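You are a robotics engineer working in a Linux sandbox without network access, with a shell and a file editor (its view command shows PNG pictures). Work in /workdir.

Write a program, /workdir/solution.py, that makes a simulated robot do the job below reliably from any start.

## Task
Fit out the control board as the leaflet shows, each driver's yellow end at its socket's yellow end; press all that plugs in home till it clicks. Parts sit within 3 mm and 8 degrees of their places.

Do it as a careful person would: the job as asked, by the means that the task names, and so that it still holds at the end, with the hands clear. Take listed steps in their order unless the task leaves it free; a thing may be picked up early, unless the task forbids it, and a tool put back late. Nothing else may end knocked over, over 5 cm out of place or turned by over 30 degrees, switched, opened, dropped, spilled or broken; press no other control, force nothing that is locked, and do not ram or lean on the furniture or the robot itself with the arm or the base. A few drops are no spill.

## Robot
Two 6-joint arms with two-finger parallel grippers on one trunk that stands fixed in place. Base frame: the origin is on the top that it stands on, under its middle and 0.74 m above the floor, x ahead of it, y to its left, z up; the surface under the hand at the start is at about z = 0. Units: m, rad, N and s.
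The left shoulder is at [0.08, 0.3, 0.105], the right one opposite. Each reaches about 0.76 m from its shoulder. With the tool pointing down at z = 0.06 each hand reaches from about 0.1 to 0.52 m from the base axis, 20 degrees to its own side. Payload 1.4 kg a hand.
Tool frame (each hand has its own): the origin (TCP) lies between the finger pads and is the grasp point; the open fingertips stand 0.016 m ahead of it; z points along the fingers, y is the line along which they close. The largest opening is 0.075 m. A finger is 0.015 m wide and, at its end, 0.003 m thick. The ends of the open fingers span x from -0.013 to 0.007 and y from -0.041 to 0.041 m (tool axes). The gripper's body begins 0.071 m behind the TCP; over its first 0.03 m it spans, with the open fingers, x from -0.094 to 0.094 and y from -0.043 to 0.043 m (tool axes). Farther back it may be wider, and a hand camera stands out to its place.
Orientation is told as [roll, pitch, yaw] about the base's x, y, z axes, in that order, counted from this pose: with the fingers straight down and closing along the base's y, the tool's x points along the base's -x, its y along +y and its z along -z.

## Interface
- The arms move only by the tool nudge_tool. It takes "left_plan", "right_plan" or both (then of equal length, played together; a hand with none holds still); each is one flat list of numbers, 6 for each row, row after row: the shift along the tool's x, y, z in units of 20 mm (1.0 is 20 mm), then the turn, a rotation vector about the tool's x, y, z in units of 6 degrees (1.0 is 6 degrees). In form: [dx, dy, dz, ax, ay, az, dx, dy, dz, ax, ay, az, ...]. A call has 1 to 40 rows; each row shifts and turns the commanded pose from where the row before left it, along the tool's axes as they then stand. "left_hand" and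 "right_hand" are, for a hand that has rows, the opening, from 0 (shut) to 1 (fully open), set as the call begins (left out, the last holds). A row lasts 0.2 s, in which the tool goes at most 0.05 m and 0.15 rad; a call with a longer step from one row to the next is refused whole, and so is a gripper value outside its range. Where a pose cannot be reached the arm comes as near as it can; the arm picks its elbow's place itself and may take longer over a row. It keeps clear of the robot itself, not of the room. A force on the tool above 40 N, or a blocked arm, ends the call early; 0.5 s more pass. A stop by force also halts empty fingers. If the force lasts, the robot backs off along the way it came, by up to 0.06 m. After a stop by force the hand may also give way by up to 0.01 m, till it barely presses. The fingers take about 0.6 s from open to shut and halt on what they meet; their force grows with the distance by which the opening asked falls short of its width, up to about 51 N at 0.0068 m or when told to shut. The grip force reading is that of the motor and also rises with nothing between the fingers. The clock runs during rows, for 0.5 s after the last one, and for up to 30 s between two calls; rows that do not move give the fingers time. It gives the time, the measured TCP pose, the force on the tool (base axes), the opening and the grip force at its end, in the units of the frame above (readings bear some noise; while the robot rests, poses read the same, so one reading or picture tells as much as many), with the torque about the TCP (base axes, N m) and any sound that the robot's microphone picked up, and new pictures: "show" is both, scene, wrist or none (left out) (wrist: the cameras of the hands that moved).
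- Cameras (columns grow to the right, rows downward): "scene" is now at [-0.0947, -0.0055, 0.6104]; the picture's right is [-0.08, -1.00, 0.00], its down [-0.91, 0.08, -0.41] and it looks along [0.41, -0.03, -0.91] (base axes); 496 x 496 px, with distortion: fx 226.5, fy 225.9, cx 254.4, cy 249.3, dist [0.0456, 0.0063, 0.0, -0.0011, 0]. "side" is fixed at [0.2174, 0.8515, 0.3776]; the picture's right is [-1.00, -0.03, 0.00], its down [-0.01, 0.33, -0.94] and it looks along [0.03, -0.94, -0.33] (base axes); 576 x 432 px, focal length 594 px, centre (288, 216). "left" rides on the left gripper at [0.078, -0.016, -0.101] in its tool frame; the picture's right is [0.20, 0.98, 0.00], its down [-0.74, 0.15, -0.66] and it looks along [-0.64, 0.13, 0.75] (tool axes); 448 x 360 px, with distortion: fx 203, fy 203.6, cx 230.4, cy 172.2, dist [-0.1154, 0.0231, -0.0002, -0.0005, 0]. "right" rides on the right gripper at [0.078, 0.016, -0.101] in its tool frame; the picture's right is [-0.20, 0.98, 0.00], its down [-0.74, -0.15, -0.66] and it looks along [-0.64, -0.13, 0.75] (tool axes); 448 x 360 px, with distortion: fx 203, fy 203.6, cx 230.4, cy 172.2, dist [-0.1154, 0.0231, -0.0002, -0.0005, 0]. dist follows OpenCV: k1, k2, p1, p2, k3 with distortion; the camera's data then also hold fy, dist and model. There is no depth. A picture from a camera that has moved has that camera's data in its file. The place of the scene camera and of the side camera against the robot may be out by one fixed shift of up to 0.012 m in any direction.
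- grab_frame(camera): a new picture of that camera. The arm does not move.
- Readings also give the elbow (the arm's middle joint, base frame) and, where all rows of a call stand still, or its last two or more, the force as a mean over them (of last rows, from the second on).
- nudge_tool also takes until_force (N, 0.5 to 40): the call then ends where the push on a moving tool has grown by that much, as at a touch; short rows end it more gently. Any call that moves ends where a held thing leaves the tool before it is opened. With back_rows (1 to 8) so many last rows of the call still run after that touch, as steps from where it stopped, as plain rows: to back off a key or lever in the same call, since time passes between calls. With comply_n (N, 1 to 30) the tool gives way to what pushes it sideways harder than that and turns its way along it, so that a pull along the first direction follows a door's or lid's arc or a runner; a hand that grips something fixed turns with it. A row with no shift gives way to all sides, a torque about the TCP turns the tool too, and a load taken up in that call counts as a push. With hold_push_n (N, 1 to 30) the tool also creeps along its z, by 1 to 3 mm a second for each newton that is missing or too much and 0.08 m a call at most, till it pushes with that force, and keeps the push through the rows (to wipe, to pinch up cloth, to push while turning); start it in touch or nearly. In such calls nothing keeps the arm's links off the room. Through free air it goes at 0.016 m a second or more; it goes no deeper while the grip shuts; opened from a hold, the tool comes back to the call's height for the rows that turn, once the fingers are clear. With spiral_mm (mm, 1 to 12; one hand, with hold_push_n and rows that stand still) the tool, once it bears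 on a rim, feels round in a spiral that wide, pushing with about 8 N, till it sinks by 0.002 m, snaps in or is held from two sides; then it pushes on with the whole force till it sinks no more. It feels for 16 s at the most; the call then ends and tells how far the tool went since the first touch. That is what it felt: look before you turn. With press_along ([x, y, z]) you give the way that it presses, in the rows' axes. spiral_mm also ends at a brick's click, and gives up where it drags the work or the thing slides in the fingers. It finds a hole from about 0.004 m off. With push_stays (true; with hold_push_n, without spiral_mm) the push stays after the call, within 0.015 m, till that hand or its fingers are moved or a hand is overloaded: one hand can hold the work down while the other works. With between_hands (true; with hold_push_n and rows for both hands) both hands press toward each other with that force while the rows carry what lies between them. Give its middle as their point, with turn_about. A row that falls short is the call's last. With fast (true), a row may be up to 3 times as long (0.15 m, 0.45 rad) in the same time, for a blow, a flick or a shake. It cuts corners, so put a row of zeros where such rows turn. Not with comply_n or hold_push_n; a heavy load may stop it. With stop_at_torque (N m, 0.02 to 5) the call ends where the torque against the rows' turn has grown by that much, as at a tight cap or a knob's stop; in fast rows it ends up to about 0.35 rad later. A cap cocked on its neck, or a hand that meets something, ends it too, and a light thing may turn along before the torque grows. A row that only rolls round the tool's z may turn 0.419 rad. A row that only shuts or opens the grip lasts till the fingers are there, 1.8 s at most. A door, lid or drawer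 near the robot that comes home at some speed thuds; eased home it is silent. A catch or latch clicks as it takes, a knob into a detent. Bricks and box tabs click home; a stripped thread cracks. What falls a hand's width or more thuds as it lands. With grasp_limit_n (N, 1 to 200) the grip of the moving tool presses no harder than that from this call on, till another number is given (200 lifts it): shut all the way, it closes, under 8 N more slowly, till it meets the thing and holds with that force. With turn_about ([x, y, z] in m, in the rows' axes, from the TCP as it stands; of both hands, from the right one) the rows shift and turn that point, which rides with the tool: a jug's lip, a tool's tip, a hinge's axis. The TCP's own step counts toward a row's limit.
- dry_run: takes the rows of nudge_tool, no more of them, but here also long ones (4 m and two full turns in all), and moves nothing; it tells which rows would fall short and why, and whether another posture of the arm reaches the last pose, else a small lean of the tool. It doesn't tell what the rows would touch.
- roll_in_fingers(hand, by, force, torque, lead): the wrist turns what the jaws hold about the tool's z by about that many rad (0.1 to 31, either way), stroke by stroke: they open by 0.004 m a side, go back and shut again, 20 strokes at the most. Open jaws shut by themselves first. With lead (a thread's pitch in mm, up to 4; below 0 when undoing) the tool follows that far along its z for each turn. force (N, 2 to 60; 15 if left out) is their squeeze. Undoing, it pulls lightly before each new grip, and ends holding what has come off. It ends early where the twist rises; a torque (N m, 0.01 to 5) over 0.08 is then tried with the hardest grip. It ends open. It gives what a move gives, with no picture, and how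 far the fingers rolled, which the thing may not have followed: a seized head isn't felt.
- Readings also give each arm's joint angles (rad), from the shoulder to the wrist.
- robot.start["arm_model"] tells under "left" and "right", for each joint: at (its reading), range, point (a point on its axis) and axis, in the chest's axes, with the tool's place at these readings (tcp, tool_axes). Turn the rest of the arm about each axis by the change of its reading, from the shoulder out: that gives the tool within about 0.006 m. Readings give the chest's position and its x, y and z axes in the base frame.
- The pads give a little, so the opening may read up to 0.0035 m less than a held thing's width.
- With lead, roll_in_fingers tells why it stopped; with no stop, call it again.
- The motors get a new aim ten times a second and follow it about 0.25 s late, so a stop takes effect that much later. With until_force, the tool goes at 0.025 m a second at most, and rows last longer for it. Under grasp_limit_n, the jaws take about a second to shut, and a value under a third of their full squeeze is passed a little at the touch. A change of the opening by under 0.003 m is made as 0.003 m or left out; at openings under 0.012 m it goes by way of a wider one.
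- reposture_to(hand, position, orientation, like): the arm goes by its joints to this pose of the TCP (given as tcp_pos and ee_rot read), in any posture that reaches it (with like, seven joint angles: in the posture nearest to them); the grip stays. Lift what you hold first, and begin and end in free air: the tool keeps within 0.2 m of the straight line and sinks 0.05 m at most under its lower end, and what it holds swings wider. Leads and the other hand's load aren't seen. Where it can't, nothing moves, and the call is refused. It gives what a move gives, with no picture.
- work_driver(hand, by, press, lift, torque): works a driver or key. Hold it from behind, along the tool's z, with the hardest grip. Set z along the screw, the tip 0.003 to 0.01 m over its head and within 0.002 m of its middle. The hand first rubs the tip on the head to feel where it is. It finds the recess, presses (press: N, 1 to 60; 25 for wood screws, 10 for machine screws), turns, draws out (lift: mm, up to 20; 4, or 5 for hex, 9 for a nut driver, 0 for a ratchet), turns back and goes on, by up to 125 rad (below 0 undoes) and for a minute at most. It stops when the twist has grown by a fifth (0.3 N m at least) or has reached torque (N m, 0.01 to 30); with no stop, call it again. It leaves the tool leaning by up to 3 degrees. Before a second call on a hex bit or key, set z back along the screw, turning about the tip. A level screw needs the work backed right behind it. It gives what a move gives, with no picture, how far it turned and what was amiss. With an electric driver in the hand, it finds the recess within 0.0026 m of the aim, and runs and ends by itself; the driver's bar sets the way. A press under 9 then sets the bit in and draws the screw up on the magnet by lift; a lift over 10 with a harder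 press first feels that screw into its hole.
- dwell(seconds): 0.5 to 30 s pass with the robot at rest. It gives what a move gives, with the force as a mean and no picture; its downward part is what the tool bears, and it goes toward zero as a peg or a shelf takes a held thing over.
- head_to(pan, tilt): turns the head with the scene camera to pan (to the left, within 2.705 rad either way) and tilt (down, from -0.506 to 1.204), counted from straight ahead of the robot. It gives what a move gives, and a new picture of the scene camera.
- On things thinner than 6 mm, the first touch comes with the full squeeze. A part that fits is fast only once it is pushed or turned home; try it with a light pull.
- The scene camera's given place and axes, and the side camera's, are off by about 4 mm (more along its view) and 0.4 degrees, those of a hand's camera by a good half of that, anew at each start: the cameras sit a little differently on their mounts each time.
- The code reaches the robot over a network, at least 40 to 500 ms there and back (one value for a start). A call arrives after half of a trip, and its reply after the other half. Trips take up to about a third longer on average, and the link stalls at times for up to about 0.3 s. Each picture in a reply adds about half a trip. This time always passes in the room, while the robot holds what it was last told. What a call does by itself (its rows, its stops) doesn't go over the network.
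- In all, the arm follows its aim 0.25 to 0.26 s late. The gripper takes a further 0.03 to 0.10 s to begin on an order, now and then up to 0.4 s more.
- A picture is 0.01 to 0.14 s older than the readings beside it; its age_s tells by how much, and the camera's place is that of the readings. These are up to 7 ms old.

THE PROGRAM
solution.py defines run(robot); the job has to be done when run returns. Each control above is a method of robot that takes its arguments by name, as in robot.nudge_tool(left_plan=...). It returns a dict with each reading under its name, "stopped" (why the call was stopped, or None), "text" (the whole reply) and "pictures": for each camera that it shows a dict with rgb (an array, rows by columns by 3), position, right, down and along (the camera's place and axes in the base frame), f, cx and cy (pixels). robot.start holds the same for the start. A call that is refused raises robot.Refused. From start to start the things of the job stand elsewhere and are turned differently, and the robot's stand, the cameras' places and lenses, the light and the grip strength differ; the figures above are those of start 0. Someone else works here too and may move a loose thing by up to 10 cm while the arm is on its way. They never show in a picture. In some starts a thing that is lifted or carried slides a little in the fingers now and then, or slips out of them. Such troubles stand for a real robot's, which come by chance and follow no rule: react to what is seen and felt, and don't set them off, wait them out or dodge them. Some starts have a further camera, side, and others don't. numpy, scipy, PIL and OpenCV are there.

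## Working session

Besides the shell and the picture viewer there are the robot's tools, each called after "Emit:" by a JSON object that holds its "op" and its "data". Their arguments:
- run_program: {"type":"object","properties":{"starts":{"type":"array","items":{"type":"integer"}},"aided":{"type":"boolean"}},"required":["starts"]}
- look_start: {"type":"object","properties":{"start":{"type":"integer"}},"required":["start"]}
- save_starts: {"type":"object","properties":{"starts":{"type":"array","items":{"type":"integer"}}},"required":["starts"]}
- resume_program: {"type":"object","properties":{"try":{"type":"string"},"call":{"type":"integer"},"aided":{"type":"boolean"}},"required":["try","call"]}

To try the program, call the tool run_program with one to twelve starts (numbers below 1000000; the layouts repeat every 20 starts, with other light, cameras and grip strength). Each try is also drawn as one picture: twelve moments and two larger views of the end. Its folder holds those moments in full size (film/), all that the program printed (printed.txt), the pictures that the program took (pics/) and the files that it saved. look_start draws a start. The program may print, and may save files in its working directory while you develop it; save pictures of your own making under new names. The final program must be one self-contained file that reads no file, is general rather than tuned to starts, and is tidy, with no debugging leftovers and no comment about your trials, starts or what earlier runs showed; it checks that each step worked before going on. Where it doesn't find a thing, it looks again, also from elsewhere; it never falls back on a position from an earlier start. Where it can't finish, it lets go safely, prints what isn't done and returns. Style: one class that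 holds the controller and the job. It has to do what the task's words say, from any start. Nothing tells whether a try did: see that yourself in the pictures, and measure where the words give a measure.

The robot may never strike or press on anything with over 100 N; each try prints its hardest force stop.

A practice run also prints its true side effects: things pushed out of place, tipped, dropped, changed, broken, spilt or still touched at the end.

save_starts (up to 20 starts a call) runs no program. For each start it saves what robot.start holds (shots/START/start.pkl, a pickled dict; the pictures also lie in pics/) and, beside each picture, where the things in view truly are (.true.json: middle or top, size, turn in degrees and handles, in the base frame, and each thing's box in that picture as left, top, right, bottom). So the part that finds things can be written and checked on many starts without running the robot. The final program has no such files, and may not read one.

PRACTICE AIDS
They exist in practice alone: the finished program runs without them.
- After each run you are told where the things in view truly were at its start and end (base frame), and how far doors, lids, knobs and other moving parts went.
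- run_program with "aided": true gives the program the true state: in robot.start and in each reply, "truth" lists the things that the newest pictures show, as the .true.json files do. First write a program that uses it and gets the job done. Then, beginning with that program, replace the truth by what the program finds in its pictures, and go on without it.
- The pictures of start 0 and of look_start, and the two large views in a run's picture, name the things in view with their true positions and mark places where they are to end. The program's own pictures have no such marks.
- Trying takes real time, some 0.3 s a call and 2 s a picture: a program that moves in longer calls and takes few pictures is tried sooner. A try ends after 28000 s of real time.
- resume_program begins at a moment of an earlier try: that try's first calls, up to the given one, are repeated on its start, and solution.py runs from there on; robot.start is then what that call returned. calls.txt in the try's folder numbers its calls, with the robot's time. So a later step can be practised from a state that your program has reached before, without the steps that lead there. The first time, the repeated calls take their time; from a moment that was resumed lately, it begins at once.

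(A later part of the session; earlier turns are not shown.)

```bash
cd /workdir && cat src/a_geometry.py src/b_shapes.py
```

```text
"""Fits out the control board with two arms.

Everything is found by matching drawn models against the pictures. One Kalman filter holds the places of all
things and the errors of both arms. A part that lies the wrong way for its socket is passed from hand to hand
till one hand can plug it in. Models are written in mm; all else is in m, rad and N.
"""
from contextlib import suppress

import cv2
import numpy as np

F32 = np.float32
MM = 1e-3
X_AXIS, Y_AXIS, Z_AXIS = np.eye(3)
SKEW = -np.cross(np.eye(3)[:, None], np.eye(3)).reshape(3, 9)
DOWN = np.diag([-1.0, 1.0, -1.0])


class Record:
    """Named values."""

    def __init__(self, **values):
        vars(self).update(values)


# ---------------------------------------------------------------- poses

def norm(v):
    return np.linalg.norm(v, axis=-1)


def unit(v):
    return np.asarray(v, float) / norm(v)[..., None]


def rot(v):
    """Rotation matrices of rotation vectors."""
    v = np.asarray(v, float)
    angle = norm(v)[..., None, None] + 1e-12
    cross = (v @ SKEW).reshape(v.shape + (3,))
    return np.eye(3) + np.sin(angle) / angle * cross + (1 - np.cos(angle)) / angle ** 2 * (cross @ cross)


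def spin(axis, angle):
    return rot(np.multiply.outer(angle, axis))


def turn_of(R):
    """Rotation vectors of rotation matrices."""
    vectors = [cv2.Rodrigues(r)[0] for r in np.reshape(R, (-1, 3, 3))]
    return np.reshape(vectors, R.shape[:-1])


def facing(d):
    """A rotation whose z axis is d."""
    d = unit(d)
    x = unit(np.cross(np.where(abs(d[..., 1:2]) < 0.9, Y_AXIS, X_AXIS), d))
    return np.stack([x, np.cross(d, x), d], -1)


def pose(R=np.eye(3), p=(0, 0, 0)):
    M = np.zeros(np.broadcast_shapes(np.shape(R)[:-2], np.shape(p)[:-1]) + (4, 4))
    M[..., :3, :3], M[..., :3, 3], M[..., 3, 3] = R, p, 1
    return M


def shifted(M, d):
    return pose(M[..., :3, :3], M[..., :3, 3] + d)


def inv(M):
    R = np.swapaxes(M[..., :3, :3], -1, -2)
    return pose(R, -(R @ M[..., :3, 3:])[..., 0])


def carry(M, points):
    """Points (or one point) of a frame, or of each of many frames, in the outer frame."""
    points = np.asarray(points)
    origin = M[..., :3, 3] if points.ndim == 1 else M[..., None, :3, 3]
    return points @ np.swapaxes(M[..., :3, :3], -1, -2) + origin


def twist(d, pivot):
    """The motion that turns by d[3:] about the pivot and shifts by d[:3]."""
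    R = rot(d[..., 3:])
    return pose(R, d[..., :3] + pivot - R @ pivot)


def gap(A, B, pivot):
    """The twist about the pivot that takes B to A."""
    D = A @ inv(B)
    return np.concatenate([carry(D, pivot) - pivot, turn_of(D[..., :3, :3])], -1)


def straight(A, B, step=0.03, turn=0.12):
    """Poses on the straight way from A to B."""
    d = gap(B, A, A[:3, 3])
    rows = max(1, int(np.ceil(max(norm(d[:3]) / step, norm(d[3:]) / turn))))
    return twist(np.linspace(0, 1, rows + 1)[:, None] * d, A[:3, 3]) @ A


def scatter(shift, turn, R=np.eye(3)):
    """Covariance of a twist with these deviations along the axes of R."""
    axes = np.kron(np.eye(2), R)
    return axes @ np.diag(np.r_[np.broadcast_to(shift, 3), np.broadcast_to(turn, 3)] ** 2) @ axes.T


def cheapest_way(cost):
    """The cheapest chain of at most six steps from node 0 to node 1, or None."""
    total, ways = cost[0].copy(), [[0, k] for k in range(len(cost))]
    for _ in range(5):
        longer = total[:, None] + cost
        ways = [ways[j] + [k] if longer[j, k] < total[k] else ways[k] for k, j in enumerate(longer.argmin(0))]
        total = np.minimum(total, longer.min(0))
    return ways[1] if np.isfinite(total[1]) else None


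# ---------------------------------------------------------------- arms

HANDS = ('left', 'right')
OTHER = {'left': 'right', 'right': 'left'}
SIDE = {'left': 1, 'right': -1}
SHOULDER, UPPER_ARM, FOREARM, WRIST = 0.02, 0.264, 0.25224, 0.074
TOOL = np.array([0.044, 0, 0.1663])
JOINT_AXES = np.array([Z_AXIS, Y_AXIS, Y_AXIS, Y_AXIS, X_AXIS, Z_AXIS])
LINKS = np.array([SHOULDER * X_AXIS, UPPER_ARM * Z_AXIS, FOREARM * Z_AXIS, WRIST * Z_AXIS, 0 * Z_AXIS, TOOL])
LINK_MASSES = np.array([0, 1.3, 0.9, 0.45, 0.35, 0.7])
JOINT_LOW = np.array([-2.5, -1.5359, 0.25, -1.2957, -1.45, -2.0595])
JOINT_HIGH = np.array([2.5, 2.0595, 2.8141, 1.7760, 1.45, 2.0595])
JOINT_STIFFNESS = np.array([80, 80, 80, 10, 10, 10])
FULL_OPENING = 0.075


def arm_base(hand):
    return np.array([0.06, 0.3 * SIDE[hand], 0.105])


def link_frames(hand, q):
    """The frames at the six joints, each turned with its link, and last that of the tool."""
    turns, M, frames = pose(rot(q[..., None] * JOINT_AXES)), pose(p=arm_base(hand)), []
    for k, link in enumerate(pose(p=LINKS)):
        frames.append(M @ turns[..., k, :, :])
        M = frames[-1] @ link
    return np.stack(frames + [M], -3)


def tool_at(hand, q):
    return link_frames(hand, q)[..., -1, :, :]


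def joints_for(hand, M):
    """Joint angles for tool poses, and the room left to the nearest limit (below 0: out of reach)."""
    R = M[..., :3, :3]
    wrist, z = M[..., :3, 3] - R @ TOOL - arm_base(hand), R[..., 2]
    swing = np.arctan2(wrist[..., 1], wrist[..., 0])
    c, s = np.cos(swing), np.sin(swing)
    pitch = np.arctan2(-c * z[..., 0] - s * z[..., 1], -z[..., 2]) + np.pi
    yaw = np.arcsin(np.clip(s * z[..., 0] - c * z[..., 1], -1, 1))
    axis = np.stack([c * np.cos(pitch), s * np.cos(pitch), -np.sin(pitch)], -1)
    roll = -np.arctan2((axis * R[..., 1]).sum(-1), (axis * R[..., 0]).sum(-1))
    out = norm(wrist[..., :2]) - SHOULDER - WRIST * np.sin(pitch)
    up = wrist[..., 2] - WRIST * np.cos(pitch)
    stretch = (out ** 2 + up ** 2 - UPPER_ARM ** 2 - FOREARM ** 2) / (2 * UPPER_ARM * FOREARM)
    elbow = np.arccos(np.clip(stretch, -1, 1))
    lift = np.arctan2(out, up) - np.arctan2(FOREARM * np.sin(elbow), UPPER_ARM + FOREARM * np.cos(elbow))
    q = np.stack([swing, lift, elbow, pitch - lift - elbow, yaw, roll], -1)
    return q, joint_room(q) - np.maximum(stretch - 1, 0)


def gravity_torques(hand, q):
    frames = link_frames(hand, q)
    joints = frames[..., :6, :3, 3]
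    centres = joints + (frames[..., :6, :3, :3] @ (LINKS / 2)[..., None])[..., 0]
    moment = np.cumsum((centres * LINK_MASSES[:, None])[..., ::-1, :], -2)[..., ::-1, :]
    lever = moment - joints * np.cumsum(LINK_MASSES[::-1])[::-1, None]
    axes = (frames[..., :6, :3, :3] @ JOINT_AXES[..., None])[..., 0]
    return 9.81 * (axes[..., 1] * lever[..., 0] - axes[..., 0] * lever[..., 1])


def strain(hand, q, point, force):
    """How far the joints' aims must lie beyond a posture for a point to press with a force."""
    frames = link_frames(hand, q)[..., :6, :3, :]
    axes = (frames[..., :3] @ JOINT_AXES[..., None])[..., 0]
    return np.cross(axes, point[..., None, :] - frames[..., 3]) @ force / JOINT_STIFFNESS


def joint_room(q):
    return np.minimum(q - JOINT_LOW, JOINT_HIGH - q).min(-1)


def rows_for(path):
    """The plan of nudge_tool that leads along tool poses."""
    steps = inv(path[:-1]) @ path[1:]
    return np.c_[steps[:, :3, 3] / 0.02, turn_of(steps[:, :3, :3]) / np.radians(6)]


def tool_reading(reply, hand):
    roll, pitch, yaw = reply[hand + '_ee_rot']
    return pose(spin(Z_AXIS, yaw) @ spin(Y_AXIS, pitch) @ spin(X_AXIS, roll) @ DOWN, reply[hand + '_tcp_pos'])


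def camera_reading(picture):
    u, _, vt = np.linalg.svd(np.array([picture['right'], picture['down'], picture['along']]).T)
    return pose(u @ vt, picture['position'])
from a_geometry import *


# ---------------------------------------------------------------- shapes

PAINT = dict(
    unknown=(0, 0, 0), blue=(42, 80, 138), red=(150, 33, 27), yellow=(185, 140, 36), white=(190, 170, 148),
    black=(46, 39, 32), gold=(135, 98, 40), steel=(168, 152, 134), orange=(200, 99, 36), purple=(80, 46, 104),
    green=(58, 141, 71), scarlet=(196, 56, 50), pcb=(45, 95, 60), case=(150, 150, 155), slot=(15, 15, 15),
    cream=(205, 195, 170), terminal=(65, 135, 80), pink=(195, 118, 122), grey=(130, 120, 110),
    ply=(225, 186, 140), paper=(218, 193, 166), wood=(205, 160, 115), ivory=(218, 196, 172), finger=(62, 58, 55),
    shield=(160, 130, 96), grain=(190, 134, 88))


def span(centre, size):
    return centre - size / 2, centre + size / 2


def piece(verts, normals, sides, paint):
    verts, normals = np.array(verts) * MM, unit(normals)
    return Record(verts=verts, normals=normals, offsets=(verts @ normals.T).max(0), sides=sides, paint=paint)


def wedge(low, high, paint='unknown'):
    """The body between two rectangles, each (z, x0, x1, y0, y1)."""
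    k = np.subtract(high[1:], low[1:]) / (high[0] - low[0])
    normals = [[-1, 0, k[0]], [1, 0, -k[1]], [0, -1, k[2]], [0, 1, -k[3]], [0, 0, -1], [0, 0, 1]]
    return piece([[x, y, r[0]] for r in (low, high) for x in r[1:3] for y in r[3:]], normals, range(6), paint)


def block(x, y, z, paint='unknown'):
    return wedge((z[0], *x, *y), (z[1], *x, *y), paint)


def bevelled(x, y, z, bevel, paint):
    corners = block(x, y, z).verts / MM
    inward = np.sign(corners.mean(0) - corners) * bevel
    normals = sorted((n for n in np.array([*np.ndindex(3, 3, 3)]) - 1 if 0 < n @ n < 3), key=norm)
    return piece(np.vstack([corners + inward * (1 - axis) for axis in np.eye(3)]), normals, range(18), paint)


def rod(x, y, radius, z, paint, faces=10):
    angles = np.arange(faces) * 2 * np.pi / faces
    corner = radius / np.sqrt(np.sinc(2 / faces))
    verts = [[x + corner * np.cos(a), y + corner * np.sin(a), h] for a in angles + np.pi / faces for h in z]
    normals = np.r_[np.c_[np.cos(angles), np.sin(angles), 0 * angles], [-Z_AXIS, Z_AXIS]]
    return piece(verts, normals, [6] * faces + [4, 5], paint)


def solid(pieces, bounds=None, **more):
    """A shape of convex pieces; bounds are six-sided pieces that stand for it in collision checks.

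    Faces of one paint that look the same way share a key, as they share their shade. Key 0 is the background,
    key 1 what cannot be predicted.
    """
    keys = [('wood', -1), ('unknown', 0)]
    for p in pieces:
        own = [(p.paint, side * (p.paint != 'unknown')) for side in p.sides]
        keys += [k for k in dict.fromkeys(own) if k not in keys]
        p.ids = np.array([keys.index(k) for k in own], np.uint8)
    verts = np.vstack([p.verts for p in pieces])
    middle = (verts.min(0) + verts.max(0)) / 2
    names = sorted({k[0] for k in keys[2:]})
    bounds = bounds or pieces
    shape = Record(
        pieces=pieces, keys=keys, verts=verts, middle=middle, radius=norm(verts - middle).max(), names=names,
        firsts=np.cumsum([0] + [len(p.verts) for p in pieces[:-1]]), stencils=None, grasps=None,
        colours=np.array([PAINT[k[0]] for k in keys], F32),
        named=np.array([[paint == name and side >= 0 for name in names] for paint, side in keys], F32),
        planes=np.array([np.c_[p.normals, -p.offsets] for p in bounds]), corners=np.array([p.verts for p in bounds]))
    if 'kind' in more:
        shape.skin = skin(shape.corners, shape.radius / 6)
        shape.top = Z_AXIS * verts[:, 2].max()
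        shape.core = middle - Z_AXIS * verts[:, 2].min() / 2
    vars(shape).update(more)
    return shape


def walls_of(shape, X):
    """The bounds of a shape at a pose: their planes and their corners."""
    return shape.planes @ inv(X), carry(X, shape.corners)


def joined(walls):
    return tuple(np.concatenate(part) for part in zip(*walls))


def clearance(walls, points, radii=0, beyond=0.03):
    """How far each set of balls stays off the walls, counted up to a distance."""
    planes, corners = walls
    flat = points.reshape(-1, 3)
    reach = beyond + np.max(radii)
    near = ((corners.min(1) < flat.max(0) + reach) & (corners.max(1) > flat.min(0) - reach)).all(1)
    coords, room = np.vstack([flat.T, np.ones(len(flat))]).astype(F32), np.full(len(flat), reach, F32)
    for sides in planes[near].astype(F32):
        np.minimum(room, (sides @ coords).max(0), out=room)
    return np.minimum((room.reshape(points.shape[:-1]) - radii).min(-1), beyond)


def skin(corners, step):
    """Points on the surface of six-sided pieces."""
    points = []
    for c in np.reshape(corners, (-1, 2, 2, 2, 3)):
        counts = [int(norm(np.diff(c, axis=k)).max() / step) + 2 for k in range(3)]
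        w = [np.linspace([1, 0], [0, 1], n) for n in counts]
        inner = np.pad(np.ones(np.subtract(counts, 2), bool), 1)
        points.append(np.einsum('ai,bj,ck,ijkd->abcd', *w, c)[~inner])
    return np.vstack(points)
```

```bash
cd /workdir && cat src/c_models.py
```

```text
from b_shapes import *


# ---------------------------------------------------------------- the robot's own shape

# Cross-sections of a finger from its tip back: z, x from, x to, inner face, outer face.
FINGER = ((15.2, -3.4, 6.5, 0, 2.5), (13.7, -5.3, 6.9, 0, 2.8), (-7.5, -24.2, 6.8, 0.3, 6.4),
          (-22.3, -37.4, 7.1, 1.3, 11.1), (-47.3, -59.6, 7.1, 2.7, 21.8), (-57.3, -81, 6, 3.5, 27.1),
          (-64, -92, 7, 3.5, 28))
TIP = np.array([1.5, 0, 15.2]) * MM


def hand_shape(hand, inner, outer=None):
    """A hand with its fingers at an opening, or with the room they sweep between two openings."""
    inner, outer = inner / MM / 2, (outer or inner) / MM / 2
    pieces = []
    for side in (-1, 1):
        cuts = [(z, x0, x1, *sorted((side * (inner + y0), side * (outer + y1)))) for z, x0, x1, y0, y1 in FINGER]
        pieces += [wedge(low, high, 'finger' if low[0] > -50 else 'unknown') for high, low in zip(cuts, cuts[1:])]
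    body = [block((-96, 9), span(0, 2 * max(48, outer + 30)), (-100, -60)), block((-76, -12), (-32, 32), (-170, -100))]
    camera = [block((64, 98), span(-16 * SIDE[hand], 30), (-121, -87)),
              block((-12, 70), span(-8 * SIDE[hand], 28), (-135, -105))]
    return solid(pieces + body + camera, blunt=0.1)


def hand_balls(hand, steps):
    """Points on a shut hand with their radii, and the side to which each moves as it opens."""
    corners = hand_shape(hand, 0).corners
    groups = [([1], 0, -1), ([7], 0, 1), ([0], 0, -1), ([6], 0, 1), ([2, 3], 1, -1), ([8, 9], 1, 1),
              ([4], 2, -1), ([10], 2, 1), ([12, 13, 14, 15], 2, 0)]
    rows = [(*point, (0, 2 * MM, 5 * MM)[level], side)
            for which, level, side in groups for point in skin(corners[which], steps[level])]
    rows = np.unique(np.round(rows, 4), axis=0)
    return Record(points=rows[:, :3], radii=rows[:, 3], sides=rows[:, 4:] * Y_AXIS / 2)


ARM_SHAPES = [solid([block((-48, 48), (-48, 48), (-105, 45))]), solid([block((-45, 45), (-42, 42), (-45, 305))]),
              solid([block((-55, 45), (-38, 38), (-40, 285))]), solid([block((-75, 45), (-42, 42), (-35, 110))])]
ARM_BALLS = [(1, (0.1, 0.18, 0.264), 0.05), (2, (0.07, 0.13, 0.19, 0.25), 0.042), (3, (0.037, 0.074), 0.045)]
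STAND = solid([block((-120, 65), (-50, 50), (0, 700))] + [block((15, 105), span(y, 220), (0, 20)) for y in (-305, 305)]
              + [block((10, 110), span(y, 100), (0, 100)) for y in (-300, 300)])
TABLE = solid([block((-300, 1200), (-1200, 1200), (-300, 0))])
BACKDROP = solid([block((-9000, 9000), (-9000, 9000), (3000, 3100), 'wood')])


# ---------------------------------------------------------------- the things of the job

HALF_TURN = pose(np.diag([-1.0, -1.0, 1.0]))
DRIVER_SOCKETS, FUSE_HOLDERS = (-72, -36, 0, 36, 72), (-88, -56, -24)


def slot(x, y, width, length, top):
    return block(span(x, width), span(y, length), (top - 1, top + 0.02), 'slot')


def board_shape():
    """The control board: x runs toward the extruder socket, y toward the terminals."""
    body = [block((-125, 125), (-85, 85), (0, 34), 'case'), block((-112.3, 112.3), (-72.2, 72.2), (38.4, 40), 'pcb'),
            block(span(22, 30.3), span(-43, 30.3), (40, 51.1), 'black'),
            block(span(72, 9.3), span(-43, 28.3), (40, 49.1), 'cream')]
    details = [slot(72, -43, 2.7, 22.2, 49.1), block(span(90, 13.35), (-85.02, -84), span(18, 5.5), 'slot')]
    details += [block(span(5.5 * k - 20, 2.8), (-85.02, -84), span(16, 17.1), 'slot') for k in range(12)]
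    marks = [(10, -33, 51), (34, -33, 51), (72, -39, 49), (90, -85, 18), (-20, -85, 16), (40, -85, 16)]
    bounds = [block((-82, 82), (46, 70), (40, 51.1))]
    for x in DRIVER_SOCKETS:
        body += [block(span(x, 19.5), span(26, 27.4), (40, 49), 'black')]
        details += [slot(x - 6.35, 26, 2.9, 21.6, 49), slot(x + 6.35, 26, 2.9, 21.6, 49),
                    block(span(x, 19.54), span(38.2, 3.04), (40, 49.1), 'yellow'),
                    rod(x, 50, 3.55, (40, 49.2), 'black'), rod(x, 50, 3.55, (49.2, 49.5), 'white'),
                    block(span(x, 18), span(65.5, 9), (40, 51.1), 'terminal')]
        marks += [(x, 42, 49), (x, 12, 49), (x, 65, 51)]
    for x in FUSE_HOLDERS:
        body += [block(span(x, 9.3), span(-43, 23.3), (40, 50.1), 'black')]
        details += [slot(x, -43, 2.9, 16.8, 50.1)]
        marks += [(x, -38, 50)]
    for x, width, length in ((-80, 7.8, 5.8), (-50, 11.8, 5.8), (-2, 15.8, 15.8), (44, 9.9, 7.9), (82, 14, 6)):
        details += [block(span(x, width), span(-13 if x == -80 else -12, length), (40, 41.7), 'black')]
        marks += [(x, -12, 42)]
    for s in (-1, 1):
        details += [block(span(s * 105, 10), (-70, 70), (-2.9, 0))]
        details += [rod(s * 102, 26, 5.5, (40, 43.1), 'steel'), rod(s * 102, 26, 2.3, (40, 59.5), 'steel'),
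                    slot(22 + s * 8, -43, 2.9, 16.7, 51.1),
                    rod(s * 106, -66, 2.9, (40, 41), 'steel'), rod(s * 106, 66, 2.9, (40, 41), 'steel')]
        bounds += [block(span(s * 102, 6), span(26, 6), (40, 60))]
        marks += [(s * 102, 26, 43), (s * 112, -72, 40), (s * 112, 72, 40), (s * 125, -85, 34)]
    return solid(body + details, body + bounds, marks=np.array(marks) * MM, blunt=0.1)


def driver_shape(colour):
    """Like every part: the plane z = 0 meets its seat, and it plugs in along -z."""
    body = [block(span(0, 15.2), span(0, 20.3), (2.5, 4.1), 'white'), block(span(0, 14), (5.3, 10), (4.1, 10), 'yellow')]
    details = [block(span(0, 10.4), (-10, 4), (4.1, 7.1), colour)]
    details += [block(span(k * 2.925, 1.3), (-10, 4), (4.1, 16), colour) for k in range(-2, 3)]
    bounds = [block(span(0, 13), (-10, 4), (4.1, 16))]
    for x in (-6.35, 6.35):
        body += [block(span(x, 2.5), span(0, 20.3), (0, 2.5), 'black')]
        details += [block(span(x, 0.64), span((k - 3.5) * 2.54, 0.64), (-6, 0), 'gold') for k in range(8)]
        bounds += [block(span(x, 0.64), span(0, 18.4), (-6, 0))]
    return solid(body + details, body + bounds, kind='driver', colour=colour, top=np.array([0, -1.5, 16]) * MM, twins=[np.eye(4)], plug=6 * MM, blunt=0.1,
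                 ups=np.array([X_AXIS, -X_AXIS, Y_AXIS, -Y_AXIS, -Z_AXIS]))


def fuse_shape(colour):
    pieces = [block(span(0, 4), span(0, 18.5), (0, 10.5), colour), block(span(0, 5), span(0, 19), (10.5, 12.5), colour)]
    pieces += [block(span(0, 0.8), span(y, 5.2), (-7, 0), 'steel') for y in (-4.65, 4.65)]
    return solid(pieces, kind='fuse', colour=colour, twins=[np.eye(4), HALF_TURN], plug=7 * MM, blunt=0.1,
                 ups=np.array([X_AXIS, -X_AXIS]))


def relay_shape():
    pieces = [block(span(0, 28), span(0, 28), (0, 25), 'orange')]
    pieces += [block(span(x, 0.8), span(y, 6.3), (-9, 0), 'steel') for x in (-8, 8) for y in (-4.3, 4.3)]
    return solid(pieces, kind='relay', colour='orange', twins=[np.eye(4), HALF_TURN], plug=9 * MM, blunt=0.1,
                 ups=np.r_[np.eye(3), -np.eye(3)])


def radio_shape():
    pieces = [block(span(0, 1.6), span(0, 25), (0, 22), 'purple'), block(span(0, 6), span(0, 25), (22, 32), 'purple'),
              block(span(0, 1.6), span(0, 21), (-6, 0), 'purple')]
    shield = block(span(0, 3), span(0, 16), (4, 20), 'shield')
    return solid(pieces + [shield], pieces, kind='radio', colour='purple', twins=[np.eye(4), HALF_TURN], plug=6 * MM, blunt=0.1,
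                 ups=np.array([X_AXIS, -X_AXIS, Z_AXIS]))


def stick_shape():
    body, plug = (span(0, 18), span(0, 9), (0, 40)), block(span(0, 12), span(0, 4.5), (-12, 0), 'steel')
    return solid([bevelled(*body[:2], (-1.5, 40.5), 0.9, 'ivory'), plug], [block(*body), plug], kind='stick', colour='ivory',
                 twins=[np.eye(4), HALF_TURN], plug=12 * MM, blunt=0.1, ups=np.array([Y_AXIS, -Y_AXIS]))


def bridge_shape():
    deck = [block(span(0, 220), span(0, 46), (30, 40), 'grey')]
    details = [rod(x, 0, 19, (29.98, 40.02), 'black', 16) for x in (-52, 0, 52)]
    details += [rod(x, 0, 5.5, (0, 30), 'grey') for x in (-102, 102)]
    legs = [block(span(x, 11), span(0, 11), (0, 30)) for x in (-102, 102)]
    return solid(deck + details, deck + legs, kind='bridge', colour='grey', twins=[np.eye(4), HALF_TURN], plug=16.4 * MM,
                 blunt=0.1, ups=np.array([Y_AXIS, -Y_AXIS, Z_AXIS, -Z_AXIS]))


def leaflet_steps():
    """What goes where on the control board, in the leaflet's order."""
    axis_driver = driver_shape('blue')
    rows = [(f'{name} driver', axis_driver, (x, 26, 49)) for name, x in zip(('X', 'Y', 'Z1', 'Z2'), DRIVER_SOCKETS)]
    rows += [('extruder driver', driver_shape('red'), (DRIVER_SOCKETS[-1], 26, 49))]
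    rows += [(f'{amps} A fuse', fuse_shape(colour), (x, -43, 50.1))
             for amps, colour, x in zip((10, 15, 30), ('scarlet', 'blue', 'green'), FUSE_HOLDERS)]
    rows += [('relay', relay_shape(), (22, -43, 51.1)), ('radio card', radio_shape(), (72, -43, 49.1)),
             ('memory stick', stick_shape(), (90, -85, 18)), ('fan bridge', bridge_shape(), (0, 26, 43.1))]
    return [Record(name=name, shape=shape, part=None, presses=0, seat=pose(spin(X_AXIS, np.pi / 2 * (shape.kind == 'stick')), np.array(at) * MM))
            for name, shape, at in rows]


def holder(x, y, width, length, top, slots, long):
    return [block(span(x, width), span(y, length), (9, top), 'pink')] + [slot(x + s, y, 2.9, long, top) for s in slots]


def parts_board_shape(hand):
    """The board with foam holders on one hand's side, its y axis pointing away from the robot."""
    if hand == 'left':
        groups = [holder(x, y, 22.5, 29.3, 19, (-6.35, 6.35), 21.6) for x, y in ((-65, -75), (0, -75), (65, -75), (0, 0))]
        groups += [holder(-40, 75, 30.5, 30.5, 20, (-8, 8), 16.7), holder(55, 60, 12, 29, 19, (0,), 22),
                   [block(span(-65, 29.3), span(0, 22.5), (9, 19), 'pink'), slot(-65, -6.35, 21.6, 2.9, 19),
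                    slot(-65, 6.35, 21.6, 2.9, 19)]]
    else:
        groups = [holder(x, -75, 12.5, 25.5, 20, (0,), 16.8) for x in (-80, -30, 20)]
        groups += [[block(span(x, 4), span(55, 4), (9, 12), 'black')] for x in (-102, 102)]
    plate = block(span(0, 210 if hand == 'left' else 250), (-120, 120), (0, 9), 'ply')
    marks = np.r_[[g[0].verts[4:].mean(0) for g in groups], plate.verts[4:]]
    rest = [block(span(80, 12), (-78, -48), (9, 15))] * (hand == 'right')
    return solid([plate] + sum(groups, rest), [plate] + rest + [g[0] for g in groups], marks=marks, blunt=0.25)


def leaflet_shape():
    """The leaflet leans back from its foot, which runs along its y axis."""
    return solid([wedge((0, 0, 193, -210, 210), (267, 186, 195, -210, 210))])


LEAFLET_FOOT = solid([block((0, 30), (-212, 212), (0, 1), 'paper'), block((-20, 0), (-240, 240), (0, 1), 'wood'),
                      block((0, 30), (-245, -222), (0, 1), 'wood'), block((0, 30), (222, 245), (0, 1), 'wood')])
```

```bash
cd /workdir && cat src/d_vision.py
```

```text
from c_models import *


# ---------------------------------------------------------------- drawing

def lens_of(f, fy, cx, cy, dist, size):
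    """A camera's optics, with the rays of its pixels at single and double density."""
    lens = Record(K=np.array([[f, 0, cx], [0, fy, cy], [0, 0, 1]]), f=f, dist=np.array(dist, float), size=size, rays={})
    for fine in (1, 2):
        col, row = np.meshgrid(np.arange(size[0] * fine), np.arange(size[1] * fine))
        jitter = (np.stack([row, col], -1) * 0.381966 % 1 - 0.5) * (fine > 1)
        rays = rays_of(lens, (np.stack([col, row], -1) + 0.5 + jitter) / fine - 0.5).astype(F32)
        lens.rays[fine] = rays[..., 0].copy(), rays[..., 1].copy()
    (uy, ux), (vy, vx) = map(np.gradient, lens.rays[1])
    lens.stretch = np.stack([vy, -uy, -vx, ux], -1) / (ux * vy - uy * vx)[..., None]
    lens.widest = 1.05 * float(np.hypot(*lens.rays[1]).max())
    return lens


def rays_of(lens, px):
    px = np.asarray(px, float)
    flat = cv2.undistortPointsIter(px.reshape(-1, 1, 2), lens.K, lens.dist, None, None, (1, 12, 0))
    return np.concatenate([flat.reshape(px.shape), np.ones(px.shape[:-1] + (1,))], -1)


def pixels(lens, P):
    depth = np.maximum(P[..., 2], 1e-3)
    x, y = P[..., 0] / depth, P[..., 1] / depth
    r2 = np.minimum(x * x + y * y, lens.widest ** 2)
    k1, k2, p1, p2, k3 = lens.dist
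    gain = 1 + r2 * (k1 + r2 * (k2 + r2 * k3))
    return np.stack([lens.K[0, 0] * (x * gain + p2 * r2) + lens.K[0, 2],
                     lens.K[1, 1] * (y * gain + p1 * r2) + lens.K[1, 2]], -1)


def in_picture(lens, px, border=0):
    return ((px >= border) & (px <= np.subtract(lens.size, 1 + border))).all(-1)


def flow(lens, P, pivot):
    """Pixels of camera points, and how they move with a twist about the pivot."""
    px = pixels(lens, P)
    return px, np.moveaxis(pixels(lens, carry(twist(np.eye(6) * 1e-4, pivot), P)) - px, 0, -1) / 1e-4


def window_of(lens, P, pad):
    px = pixels(lens, P)
    return np.clip([px.min(0) - pad, px.max(0) + pad + 1], 0, lens.size).astype(int)


def crop(image, window, fine=1):
    (x0, y0), (x1, y1) = window * fine
    return image[y0:y1, x0:x1]


def blur(image, sigma):
    return cv2.GaussianBlur(image, (0, 0), sigma).reshape(image.shape) if sigma > 0 else image


def halved(image):
    small = cv2.resize(image, (image.shape[1] // 2, image.shape[0] // 2), interpolation=cv2.INTER_AREA)
    return small.reshape(small.shape[:2] + image.shape[2:])


def render(lens, window, shape, X, others=()):
    """Keys and inverse depth of a shape at double density; other shapes hide it. X leads into the camera's frame."""
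    U, V = (crop(g, window, 2) for g in lens.rays[2])
    nearness, keys = np.zeros(U.shape, F32), np.zeros(U.shape, np.uint8)
    for rank, (body, Y) in enumerate([(shape, X), *others]):
        if rank == 1:
            screen = np.where(nearness > 0, nearness * (1 + 0.001 * nearness), np.inf)
        verts = carry(Y, body.verts)
        px = pixels(lens, verts)
        low, high = np.minimum.reduceat(px, body.firsts), np.maximum.reduceat(px, body.firsts)
        pad = 1 + np.minimum(((high - low).max(1, keepdims=True) / 45) ** 2, 200)
        boxes = np.clip(2 * (np.stack([low - pad, high + pad + 1], 1) - window[0]), 0, U.shape[::-1]).astype(int)
        shown = (boxes[:, 1] > boxes[:, 0]).all(1) & (np.maximum.reduceat(verts[:, 2], body.firsts) > 0.01)
        for k in np.flatnonzero(shown):
            p, box = body.pieces[k], boxes[k]
            normals = p.normals @ Y[:3, :3].T
            d = p.offsets + normals @ Y[:3, 3]
            planes = (normals / np.where(abs(d) < 1e-9, 1e-9, d)[:, None]).astype(F32)
            u, v, far = crop(U, box), crop(V, box), crop(screen if rank else nearness, box).copy()
            near, ids = np.full(u.shape, np.inf, F32), np.ones(u.shape, np.uint8)
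            for a, front, key in zip(planes, d < 0, p.ids):
                w = a[0] * u + a[1] * v + a[2]
                if not front:
                    np.maximum(far, w, out=far)
                    continue
                if not rank:
                    np.copyto(ids, key, where=w < near)
                np.minimum(near, w, out=near)
            hit = (near > far) & (d < 0).any()
            np.copyto(crop(keys, box), ids, where=hit)
            if not rank:
                np.copyto(crop(nearness, box), near, where=hit)
    return keys, nearness


# ---------------------------------------------------------------- fitting a shape to a picture

def filled_in(values, weight, sigma):
    """A smooth estimate of the values from the weighted pixels, taken from farther off where there are none."""
    rows, cols = weight.shape
    sums = blur(np.concatenate([values * weight[..., None], weight[..., None]], -1), sigma)
    wide = cv2.resize(blur(cv2.resize(sums, (cols // 3 + 1, rows // 3 + 1)), sigma), (cols, rows))
    sums = sums + 0.02 * wide + 1e-4 * wide.mean((0, 1))
    return sums[..., :-1] / (sums[..., -1:] + 1e-12)


def compare(view, shape, X, others, pivot, soft):
    """Normal equations for the twist that brings the drawn shape onto the picture; shades are fitted along."""
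    lens, sigma = view.lens, np.hypot(view.blur, soft)
    window = window_of(lens, carry(X, shape.verts), 6 + 3 * soft)
    if np.diff(window, axis=0).min() < 8:
        return None
    keys, nearness = render(lens, window, shape, X, others)
    shown = np.flatnonzero(np.bincount(keys.ravel(), minlength=3)[2:]) + 2
    cover = np.stack([blur(halved((keys == k).astype(F32)), sigma) for k in (0, 1, *shown)], -1)
    back, known, cover = cover[..., 0], np.clip(1 - 8 * cover[..., 1], 0, 1), cover[..., 2:]
    image = blur(crop(view.rgb, window), soft)
    moments = np.concatenate([image, (image * image).sum(-1, keepdims=True)], -1)
    ground = filled_in(moments, known * (back > 0.97), 1.5 + soft)
    unrest, ground = np.maximum(ground[..., 3] - (ground[..., :3] ** 2).sum(-1), 0), ground[..., :3]
    weight = known * (back < 0.97) / (1 + back * back * unrest / 300)
    used = weight > 0
    if (used & (back < 0.5)).sum() < 12:
        return None

    a, y, trust, paints = cover[used], (image - back[..., None] * ground)[used], weight[used], shape.colours[shown]
    gain = ((a @ paints * y).sum() + 1) / (((a @ paints) ** 2).sum() + 1)
    stiffness = 1.5 + 15 * soft
    for _ in range(2):
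        aw = a.T * trust
        colours = np.linalg.solve(aw @ a + stiffness * np.eye(len(shown)), aw @ y + stiffness * gain * paints)
        trust = weight[used] / (1 + ((y - a @ colours) ** 2).sum(1) / 1500)
    drawn = cover @ colours.astype(F32) + back[..., None] * ground
    rest = image - drawn
    for k in np.flatnonzero((weight[used] @ a > 150) & (soft < 1)):
        drawn += cover[..., k, None] * filled_in(rest, known * cover[..., k] ** 4 + F32(1e-6), 3 + soft)
    rest = image - drawn
    error = (rest * rest).sum(-1)

    gx, gy = (cv2.Sobel(drawn, -1, *d, ksize=1) / 2 for d in ((1, 0), (0, 1)))
    noise = 60 + 0.02 * (gx * gx + gy * gy).sum(-1)
    near = cv2.dilate(nearness, np.ones((int(4 * sigma + 2) | 1,) * 2, np.uint8))[1::2, 1::2]
    used &= near > 0
    u, v = (crop(g, window)[used][:, None] for g in lens.rays[1])
    near, stretch, gx, gy = near[used][:, None], crop(lens.stretch, window)[used], gx[used], gy[used]
    gu, gv = gx * stretch[:, :1] + gy * stretch[:, 2:3], gx * stretch[:, 1:2] + gy * stretch[:, 3:]
    pull = -np.stack([gu, gv, -gu * u - gv * v], -1) * near[..., None]
    lever = np.stack([u, v, 1 + 0 * u], -1) / near[..., None] - pivot
    J = np.concatenate([pull, np.cross(lever, pull)], -1).reshape(-1, 6)
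    Jw = J.T * np.repeat((weight / (noise + blur(error, 1.0)))[used], 3)
    info, pull = Jw @ J, Jw @ rest[used].ravel()
    # Neighbouring pixels err alike, so no fit is believed to better than a part of a pixel.
    sharpness = np.trace(info[:2, :2]) / 2 * (norm(pivot) / lens.f) ** 2
    scale = 1 / (4 + sharpness * (shape.blunt * (1 + soft)) ** 2)
    misfit, plain = np.log1p(error / noise), np.log1p(((image - blur(image, 1.5 + soft)) ** 2).sum(-1) / 60)
    return Record(info=info * scale, pull=pull * scale, cost=float((weight * misfit).sum() / weight.sum()),
                  edges=float((known * (back < 0.995) * (plain - misfit)).sum()))


def align(view, shape, X, others, belief, softs):
    """The pose near X that best fits both the picture and the belief, with the last normal equations."""
    firmness, fit = np.linalg.inv(belief.cov), None
    for soft, steps in softs:
        for _ in range(steps):
            fit = compare(view, shape, X, others, belief.pivot, soft)
            if fit is None:
                return None
            fit.X = X
            step = np.linalg.solve(fit.info + firmness, fit.pull - firmness @ gap(X, belief.X, belief.pivot))
            X = twist(1.4 * step, belief.pivot) @ X
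            if step @ fit.info @ step < 0.3:
                break
    return fit


def align_all(shots, shape, X, softs, tilt=0.4):
    """Fits a shape in the base frame to several pictures, each of whose cameras may be slightly off."""
    firm, loose = np.linalg.inv(scatter(0.0008, 0.005)), np.linalg.inv(scatter(0.008, [tilt, tilt, 0.4]))
    start, poses = X, [X] * len(shots)
    for soft in softs:
        pivot, terms = carry(X, shape.middle), []
        total, pull = loose.copy(), -loose @ gap(X, start, pivot)
        for shot, Y in zip(shots, poses):
            fit = compare(shot.view, shape, shot.into @ Y, shot.others, carry(shot.into, pivot), soft)
            axes, off = np.kron(np.eye(2), shot.into[:3, :3]), gap(Y, X, pivot)
            info, own = (axes.T @ fit.info @ axes, fit.pull @ axes) if fit else (0 * firm, 0 * off)
            give = np.linalg.inv(info + firm)
            total += firm @ give @ info
            pull += firm @ give @ (own + info @ off)
            terms.append((give, own - firm @ off))
        step = np.linalg.solve(total, pull)
        poses = [twist(1.4 * give @ (own + firm @ step), pivot) @ Y for (give, own), Y in zip(terms, poses)]
        X = twist(1.4 * step, pivot) @ X
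    return X, poses, np.linalg.inv(total)


def traits(rgb):
    grey = rgb.mean(-1, keepdims=True)
    return np.concatenate([(rgb[..., :2] - rgb[..., 1:]) * (110 / (grey + 35)), 45 * np.log(grey + 18)], -1)


def outline(lens, shape, X, others):
    """Points of a shape where its paints are seen to end, in its own frame, and their normals in the picture."""
    window = window_of(lens, carry(X, shape.verts), 4)
    if np.diff(window, axis=0).min() < 4:
        return [], []
    keys, nearness = render(lens, window, shape, X, others)
    masks, free = shape.named[keys], cv2.erode((keys != 1).astype(np.uint8), np.ones((5, 5), np.uint8), borderValue=0) > 0
    inner = cv2.erode(masks, cv2.getStructuringElement(cv2.MORPH_CROSS, (3, 3))).reshape(masks.shape)
    edge = np.nonzero((masks > inner) & free[..., None])
    normals = -unit(np.stack([slope[edge] for slope in np.gradient(blur(masks, 1.5), axis=(1, 0))], -1) + 1e-9)
    px = (np.c_[edge[1], edge[0]] + 0.5 + 0.5 * normals) / 2 - 0.5 + window[0]
    return (carry(inv(X), rays_of(lens, px) / nearness[edge[:2]][:, None]), normals) if len(px) else ([], [])


def trace(view, shape, others, belief, rng):
    """The pose within the belief at which a shape's outline lies best on the picture's edges, whatever its shading."""
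    look, firmness, best, cov = traits(view.rgb), np.linalg.inv(belief.cov), np.zeros(6), 2 * belief.cov
    for soft, count in ((1.5, 2400), (1.0, 1200), (0.6, 1000), (0.4, 800), (0.4, 800)):
        points, normals = outline(view.lens, shape, twist(best, belief.pivot) @ belief.X, others)
        length = len(points) / 2
        if length < 20:
            return None
        points, normals = points[::len(points) // 150 + 1], normals[::len(points) // 150 + 1]
        tries = np.r_[[best], rng.multivariate_normal(best, cov, count, method='eigh')]
        px = pixels(view.lens, carry(twist(tries, belief.pivot) @ belief.X, points)).astype(F32)
        slope = sum(cv2.remap(slope, px, None, cv2.INTER_LINEAR) * n[:, None]
                    for slope, n in zip(np.gradient(blur(look, soft), axis=(1, 0)), normals.T.astype(F32)))
        strength = np.log1p((slope * slope).sum(-1) / 4)
        score = strength.mean(1) - 0.01 * (tries @ firmness * tries).sum(1)
        top = np.argsort(-score)[:count // 40]
        best = tries[top[0]]
        cov = (tries[top] - best).T @ (tries[top] - best) / len(top) + belief.cov / 500
    X = twist(tries[top[:5]].mean(0), belief.pivot) @ belief.X
    J = np.einsum('ni,nij->nj', normals, flow(view.lens, carry(X, points), belief.pivot)[1])
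    weight = np.minimum(strength[top[0]] / 4, 1) ** 2 / len(points) / (0.15 ** 2 + 4 / length)
    return Record(X=X, score=score[top[0]], length=length, info=J.T * weight @ J, pull=np.zeros(6))


def peak_offset(before, at, after):
    return (before - after) / (2 * (before - 2 * at + after) - 1e-9)


def lock(view, shape, X, others, cov, pivot, reach):
    """Moves a large shape onto the picture by matching patches round its marks; also tells how many of how many agree."""
    lens = view.lens
    keys, _ = render(lens, np.array([(0, 0), lens.size]), shape, X, others)
    colours = shape.colours * np.array([1 if k[1] in (5, -1) else 0.6 for k in shape.keys], F32)[:, None]
    hidden, want = halved((keys == 1).astype(F32)), traits(blur(halved(colours[keys]), 0.8))
    have = cv2.copyMakeBorder(traits(blur(view.rgb, 0.5)), *[reach] * 4, cv2.BORDER_REPLICATE)
    marks, found, tried = carry(X, shape.marks), [], 0
    for mark, px in zip(marks, pixels(lens, marks)):
        if mark[2] < 0.03 or not in_picture(lens, px, 3):
            continue
        window = window_of(lens, mark[None], np.clip(0.015 * lens.f / mark[2], 5, 22))
        if crop(hidden, window).mean() > 0.1:
            continue
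        tried += 1
        match = cv2.matchTemplate(crop(have, window + [[0], [2 * reach]]), crop(want, window), cv2.TM_CCOEFF_NORMED)
        j, i = np.unravel_index(match.argmax(), match.shape)
        if match[j, i] > 0.4 and 0 < i < 2 * reach and 0 < j < 2 * reach:
            offset = i + peak_offset(*match[j, i - 1:i + 2]), j + peak_offset(*match[j - 1:j + 2, i])
            found.append([*mark, *(px + offset - reach)])
    if len(found) < 3:
        return X, 0, tried
    marks, seen = np.hsplit(np.array(found), [3])
    px, J = flow(lens, marks, pivot)
    firmness = np.linalg.inv(cov)
    picks = np.random.default_rng(0).random((150, len(marks))).argsort()[:, :3]
    At = J[picks].reshape(-1, 6, 6).transpose(0, 2, 1)
    steps = np.linalg.solve(At @ At.transpose(0, 2, 1) + firmness, At @ (seen - px)[picks].reshape(-1, 6, 1))[..., 0]
    error = ((seen - px - np.einsum('nij,kj->kni', J, steps)) ** 2).sum(-1)
    step = steps[np.argmin(np.minimum(error, 6).sum(1) + 0.3 * (steps @ firmness * steps).sum(1))]
    for _ in range(5):
        px, J = flow(lens, carry(twist(step, pivot), marks), pivot)
        error = ((seen - px) ** 2).sum(-1)
        Jw = J / (1 + error[:, None, None] / 1.5) ** 2
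        step += np.linalg.solve(np.einsum('nij,nik->jk', Jw, J) + firmness,
                                np.einsum('nij,ni->j', Jw, seen - px) - firmness @ step)
    return twist(step, pivot) @ X, int((error < 2).sum()), tried


# ---------------------------------------------------------------- finding a shape by its colours

def unlikeness(look, colour, shadow):
    """How unlike the traits of each pixel are to a colour, lit or in shadow at some cost; from 0 to 2.5."""
    least = 2.5
    for shade, cost in ((np.array(colour), 0), (np.multiply(colour, [0.5, 0.44, 0.37]) + [7, 5, 3], shadow)):
        own = traits(shade.astype(F32))
        vivid = np.r_[own[:2] - 11, 0]
        spread = np.diag([3.3, 3.3, 12]) ** 2 + np.outer(vivid, vivid) / 20
        off = (look - own) @ np.linalg.cholesky(np.linalg.inv(spread)).astype(F32)
        least = np.minimum(least, cost + 1.2 * np.log1p((off * off).sum(-1) / 3))
    return least


def evidence(rgb, paints, grounds):
    """How much each pixel speaks for each paint rather than for one of the background colours."""
    look = traits(rgb)
    ground = np.min([unlikeness(look, colour, 0.8) for colour in grounds], 0)
    signs = np.stack([ground - unlikeness(look, PAINT[paint], 0.2) for paint in paints], -1)
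    if 'steel' in paints:  # It mirrors the other paints.
        steel = signs[..., paints.index('steel')]
        np.maximum(steel, signs.max(-1) - 0.4, out=steel)
    return signs


def grounds_round(view, spot, radius):
    """The main colours in a ring round a camera point."""
    ring = spin(Z_AXIS, np.arange(48) * np.pi / 24)[:, None, :, 0] * radius * np.array([1.05, 1.2, 1.35, 1.5])[:, None]
    px = np.clip(pixels(view.lens, spot + ring @ facing(spot).T), 0, np.subtract(view.lens.size, 1)).astype(int)
    samples = view.rgb[px[..., 1], px[..., 0]].reshape(-1, 3)
    cv2.setRNGSeed(0)
    _, labels, colours = cv2.kmeans(samples, 4, None, (1, 8, 0), 2, cv2.KMEANS_PP_CENTERS)
    return colours[np.bincount(labels.ravel(), minlength=4) > 0.12 * len(samples)] + 1


def stencils_of(shape, size=28, count=160):
    """Where a shape's paints show from many sides."""
    if shape.stencils is None:
        cell = 2.15 * shape.radius / size
        lens = lens_of(0.2 / cell, 0.2 / cell, size / 2 - 0.5, size / 2 - 0.5, np.zeros(5), (size, size))
        k = np.arange(count)
        sides = np.swapaxes(spin(Z_AXIS, k * 2.399963) @ spin(Y_AXIS, np.arccos(1 - (2 * k + 1) / count)), 1, 2)
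        window = np.array([(0, 0), lens.size])
        keys = [render(lens, window, shape, pose(R, 0.2 * Z_AXIS - R @ shape.middle))[0] for R in sides]
        masks = np.array([halved(shape.named[k]).ravel() for k in keys])
        shape.stencils = Record(size=size, cell=cell, sides=sides, masks=masks)
    return shape.stencils


def guesses(view, shape, spot, grounds, up, keep, turns=24, slack=6):
    """Likely poses of a shape whose middle is near a camera point; those that lie flat are favoured."""
    stencils = stencils_of(shape)
    size, wide = stencils.size, stencils.size + 2 * slack
    steps = (np.arange(wide) - wide / 2 + 0.5) * stencils.cell
    plane = np.stack([*np.meshgrid(steps, steps), np.zeros((wide, wide))], -1).reshape(-1, 3)
    rolls = facing(spot) @ spin(Z_AXIS, np.arange(turns) * 2 * np.pi / turns)
    points = carry(pose(rolls, spot), plane).reshape(-1, 3)
    window = window_of(view.lens, points, 2)
    if np.diff(window, axis=0).min() < 4:
        return []
    signs = evidence(crop(view.rgb, window), shape.names, grounds) * crop(view.open, window)[..., None]
    signs = blur(signs, 0.5 * stencils.cell * view.lens.f / norm(spot))
    px = (pixels(view.lens, points) - window[0]).astype(F32).reshape(-1, wide, 2)
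    patches = np.stack([cv2.remap(s.copy(), px, None, cv2.INTER_LINEAR) for s in np.moveaxis(signs, -1, 0)], -1)
    patches = patches.reshape(turns, wide, wide, -1)
    shifts = np.array([(i, j) for i in range(0, 2 * slack + 1, 2) for j in range(0, 2 * slack + 1, 2)])
    scores = np.stack([patches[:, j:j + size, i:i + size].reshape(turns, -1) @ stencils.masks.T for i, j in shifts])
    centres = carry(pose(rolls, spot), np.pad(shifts[scores.argmax(0)] - slack, [(0, 0), (0, 0), (0, 1)]) * stencils.cell)
    R, scores = (rolls[:, None] @ stencils.sides).reshape(-1, 3, 3), scores.max(0).ravel()
    scores = scores + 0.15 * abs(scores.max()) * abs(up @ R).max(1) ** 8
    found = []
    for _ in range(keep):
        k = scores.argmax()
        found.append(pose(R[k], centres.reshape(-1, 3)[k] - R[k] @ shape.middle))
        for twin in shape.twins:
            scores[(R * (R[k] @ twin[:3, :3])).sum((1, 2)) > 1 + 2 * np.cos(0.6)] = -np.inf
    return found


def merit(view, shape, X, others, grounds, reach=0):
    """The best shift of a shape in the picture within reach, the evidence for it, and the pixels it covers."""
    window = window_of(view.lens, carry(X, shape.verts), 2)
    if np.diff(window, axis=0).min() < 4:
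        return X, 0, 0
    masks = halved(shape.named[render(view.lens, window, shape, X, others)[0]])
    wide = window + [[-reach], [reach]]
    inside = np.clip(wide, 0, view.lens.size)
    signs = evidence(crop(view.rgb, inside), shape.names, grounds) * crop(view.open, inside)[..., None]
    signs = np.pad(signs, [*abs(wide - inside).T[::-1], (0, 0)])
    match = sum(cv2.matchTemplate(signs[..., k], masks[..., k], cv2.TM_CCORR) for k in range(masks.shape[-1]))
    j, i = np.unravel_index(match.argmax(), match.shape)
    middle = carry(X, shape.middle)
    ray = rays_of(view.lens, pixels(view.lens, middle) + (i - reach, j - reach))
    return shifted(X, unit(ray) * norm(middle) - middle), float(match[j, i]), float(masks.sum())


PLAN_CELL, PLAN_LOW, PLAN_HIGH = 0.003, np.array([0, -0.7]), np.array([0.8, 0.7])


def plan_pixels(view, camera, height):
    """For the cells of a level grid over the table: their pixels, and whether the picture shows them."""
    x, y = np.meshgrid(*map(np.arange, PLAN_LOW, PLAN_HIGH, [PLAN_CELL] * 2))
    P = carry(inv(camera), np.stack([x, y, np.full(x.shape, height)], -1).reshape(-1, 3)).reshape(x.shape + (3,))
    px = pixels(view.lens, P).astype(F32)
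    shown = in_picture(view.lens, px, 1) & (norm(P[..., :2]) < view.lens.widest * P[..., 2])
    return px * shown[..., None], shown * cv2.remap(view.open, px * shown[..., None], None, cv2.INTER_LINEAR)


def plan_of(views, height, paints, grounds):
    """The evidence for each paint on a level grid, as the mean over pictures given with their cameras."""
    total, weight = 0, 0.05
    for view, camera in views:
        px, shown = plan_pixels(view, camera, height)
        signs = evidence(cv2.remap(view.rgb, px, None, cv2.INTER_LINEAR), paints, grounds)
        total, weight = total + signs * shown[..., None], weight + shown[..., None]
    return (total / weight).astype(F32)


def plan_search(plan, shape, paints, yaws, lying=np.eye(3)):
    """For each turn about the vertical: how well a shape's top view fits the plan at best, and its pose there."""
    size = 2 * int(shape.radius / PLAN_CELL) + 3
    lens = lens_of(5 / PLAN_CELL, 5 / PLAN_CELL, size // 2, size // 2, np.zeros(5), (size, size))
    top_view = pose(DOWN @ lying, 5 * Z_AXIS - DOWN @ lying @ shape.middle)
    masks = halved(shape.named[render(lens, np.array([(0, 0), lens.size]), shape, top_view)[0]])[:, ::-1]
    found = []
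    for yaw in yaws:
        turn = cv2.getRotationMatrix2D((size // 2, size // 2), -np.degrees(yaw), 1)
        match = sum(cv2.filter2D(plan[..., k], -1, cv2.warpAffine(masks[..., shape.names.index(paint)], turn, (size, size)),
                                 borderType=cv2.BORDER_CONSTANT) for k, paint in enumerate(paints))
        j, i = np.unravel_index(match.argmax(), match.shape)
        R = spin(Z_AXIS, yaw) @ lying
        origin = PLAN_LOW + np.array([i, j]) * PLAN_CELL - (R @ shape.middle)[:2]
        found.append((float(match[j, i]), pose(R, [*origin, -(shape.verts @ R[2]).min()])))
    return sorted(found, key=lambda f: -f[0])
```

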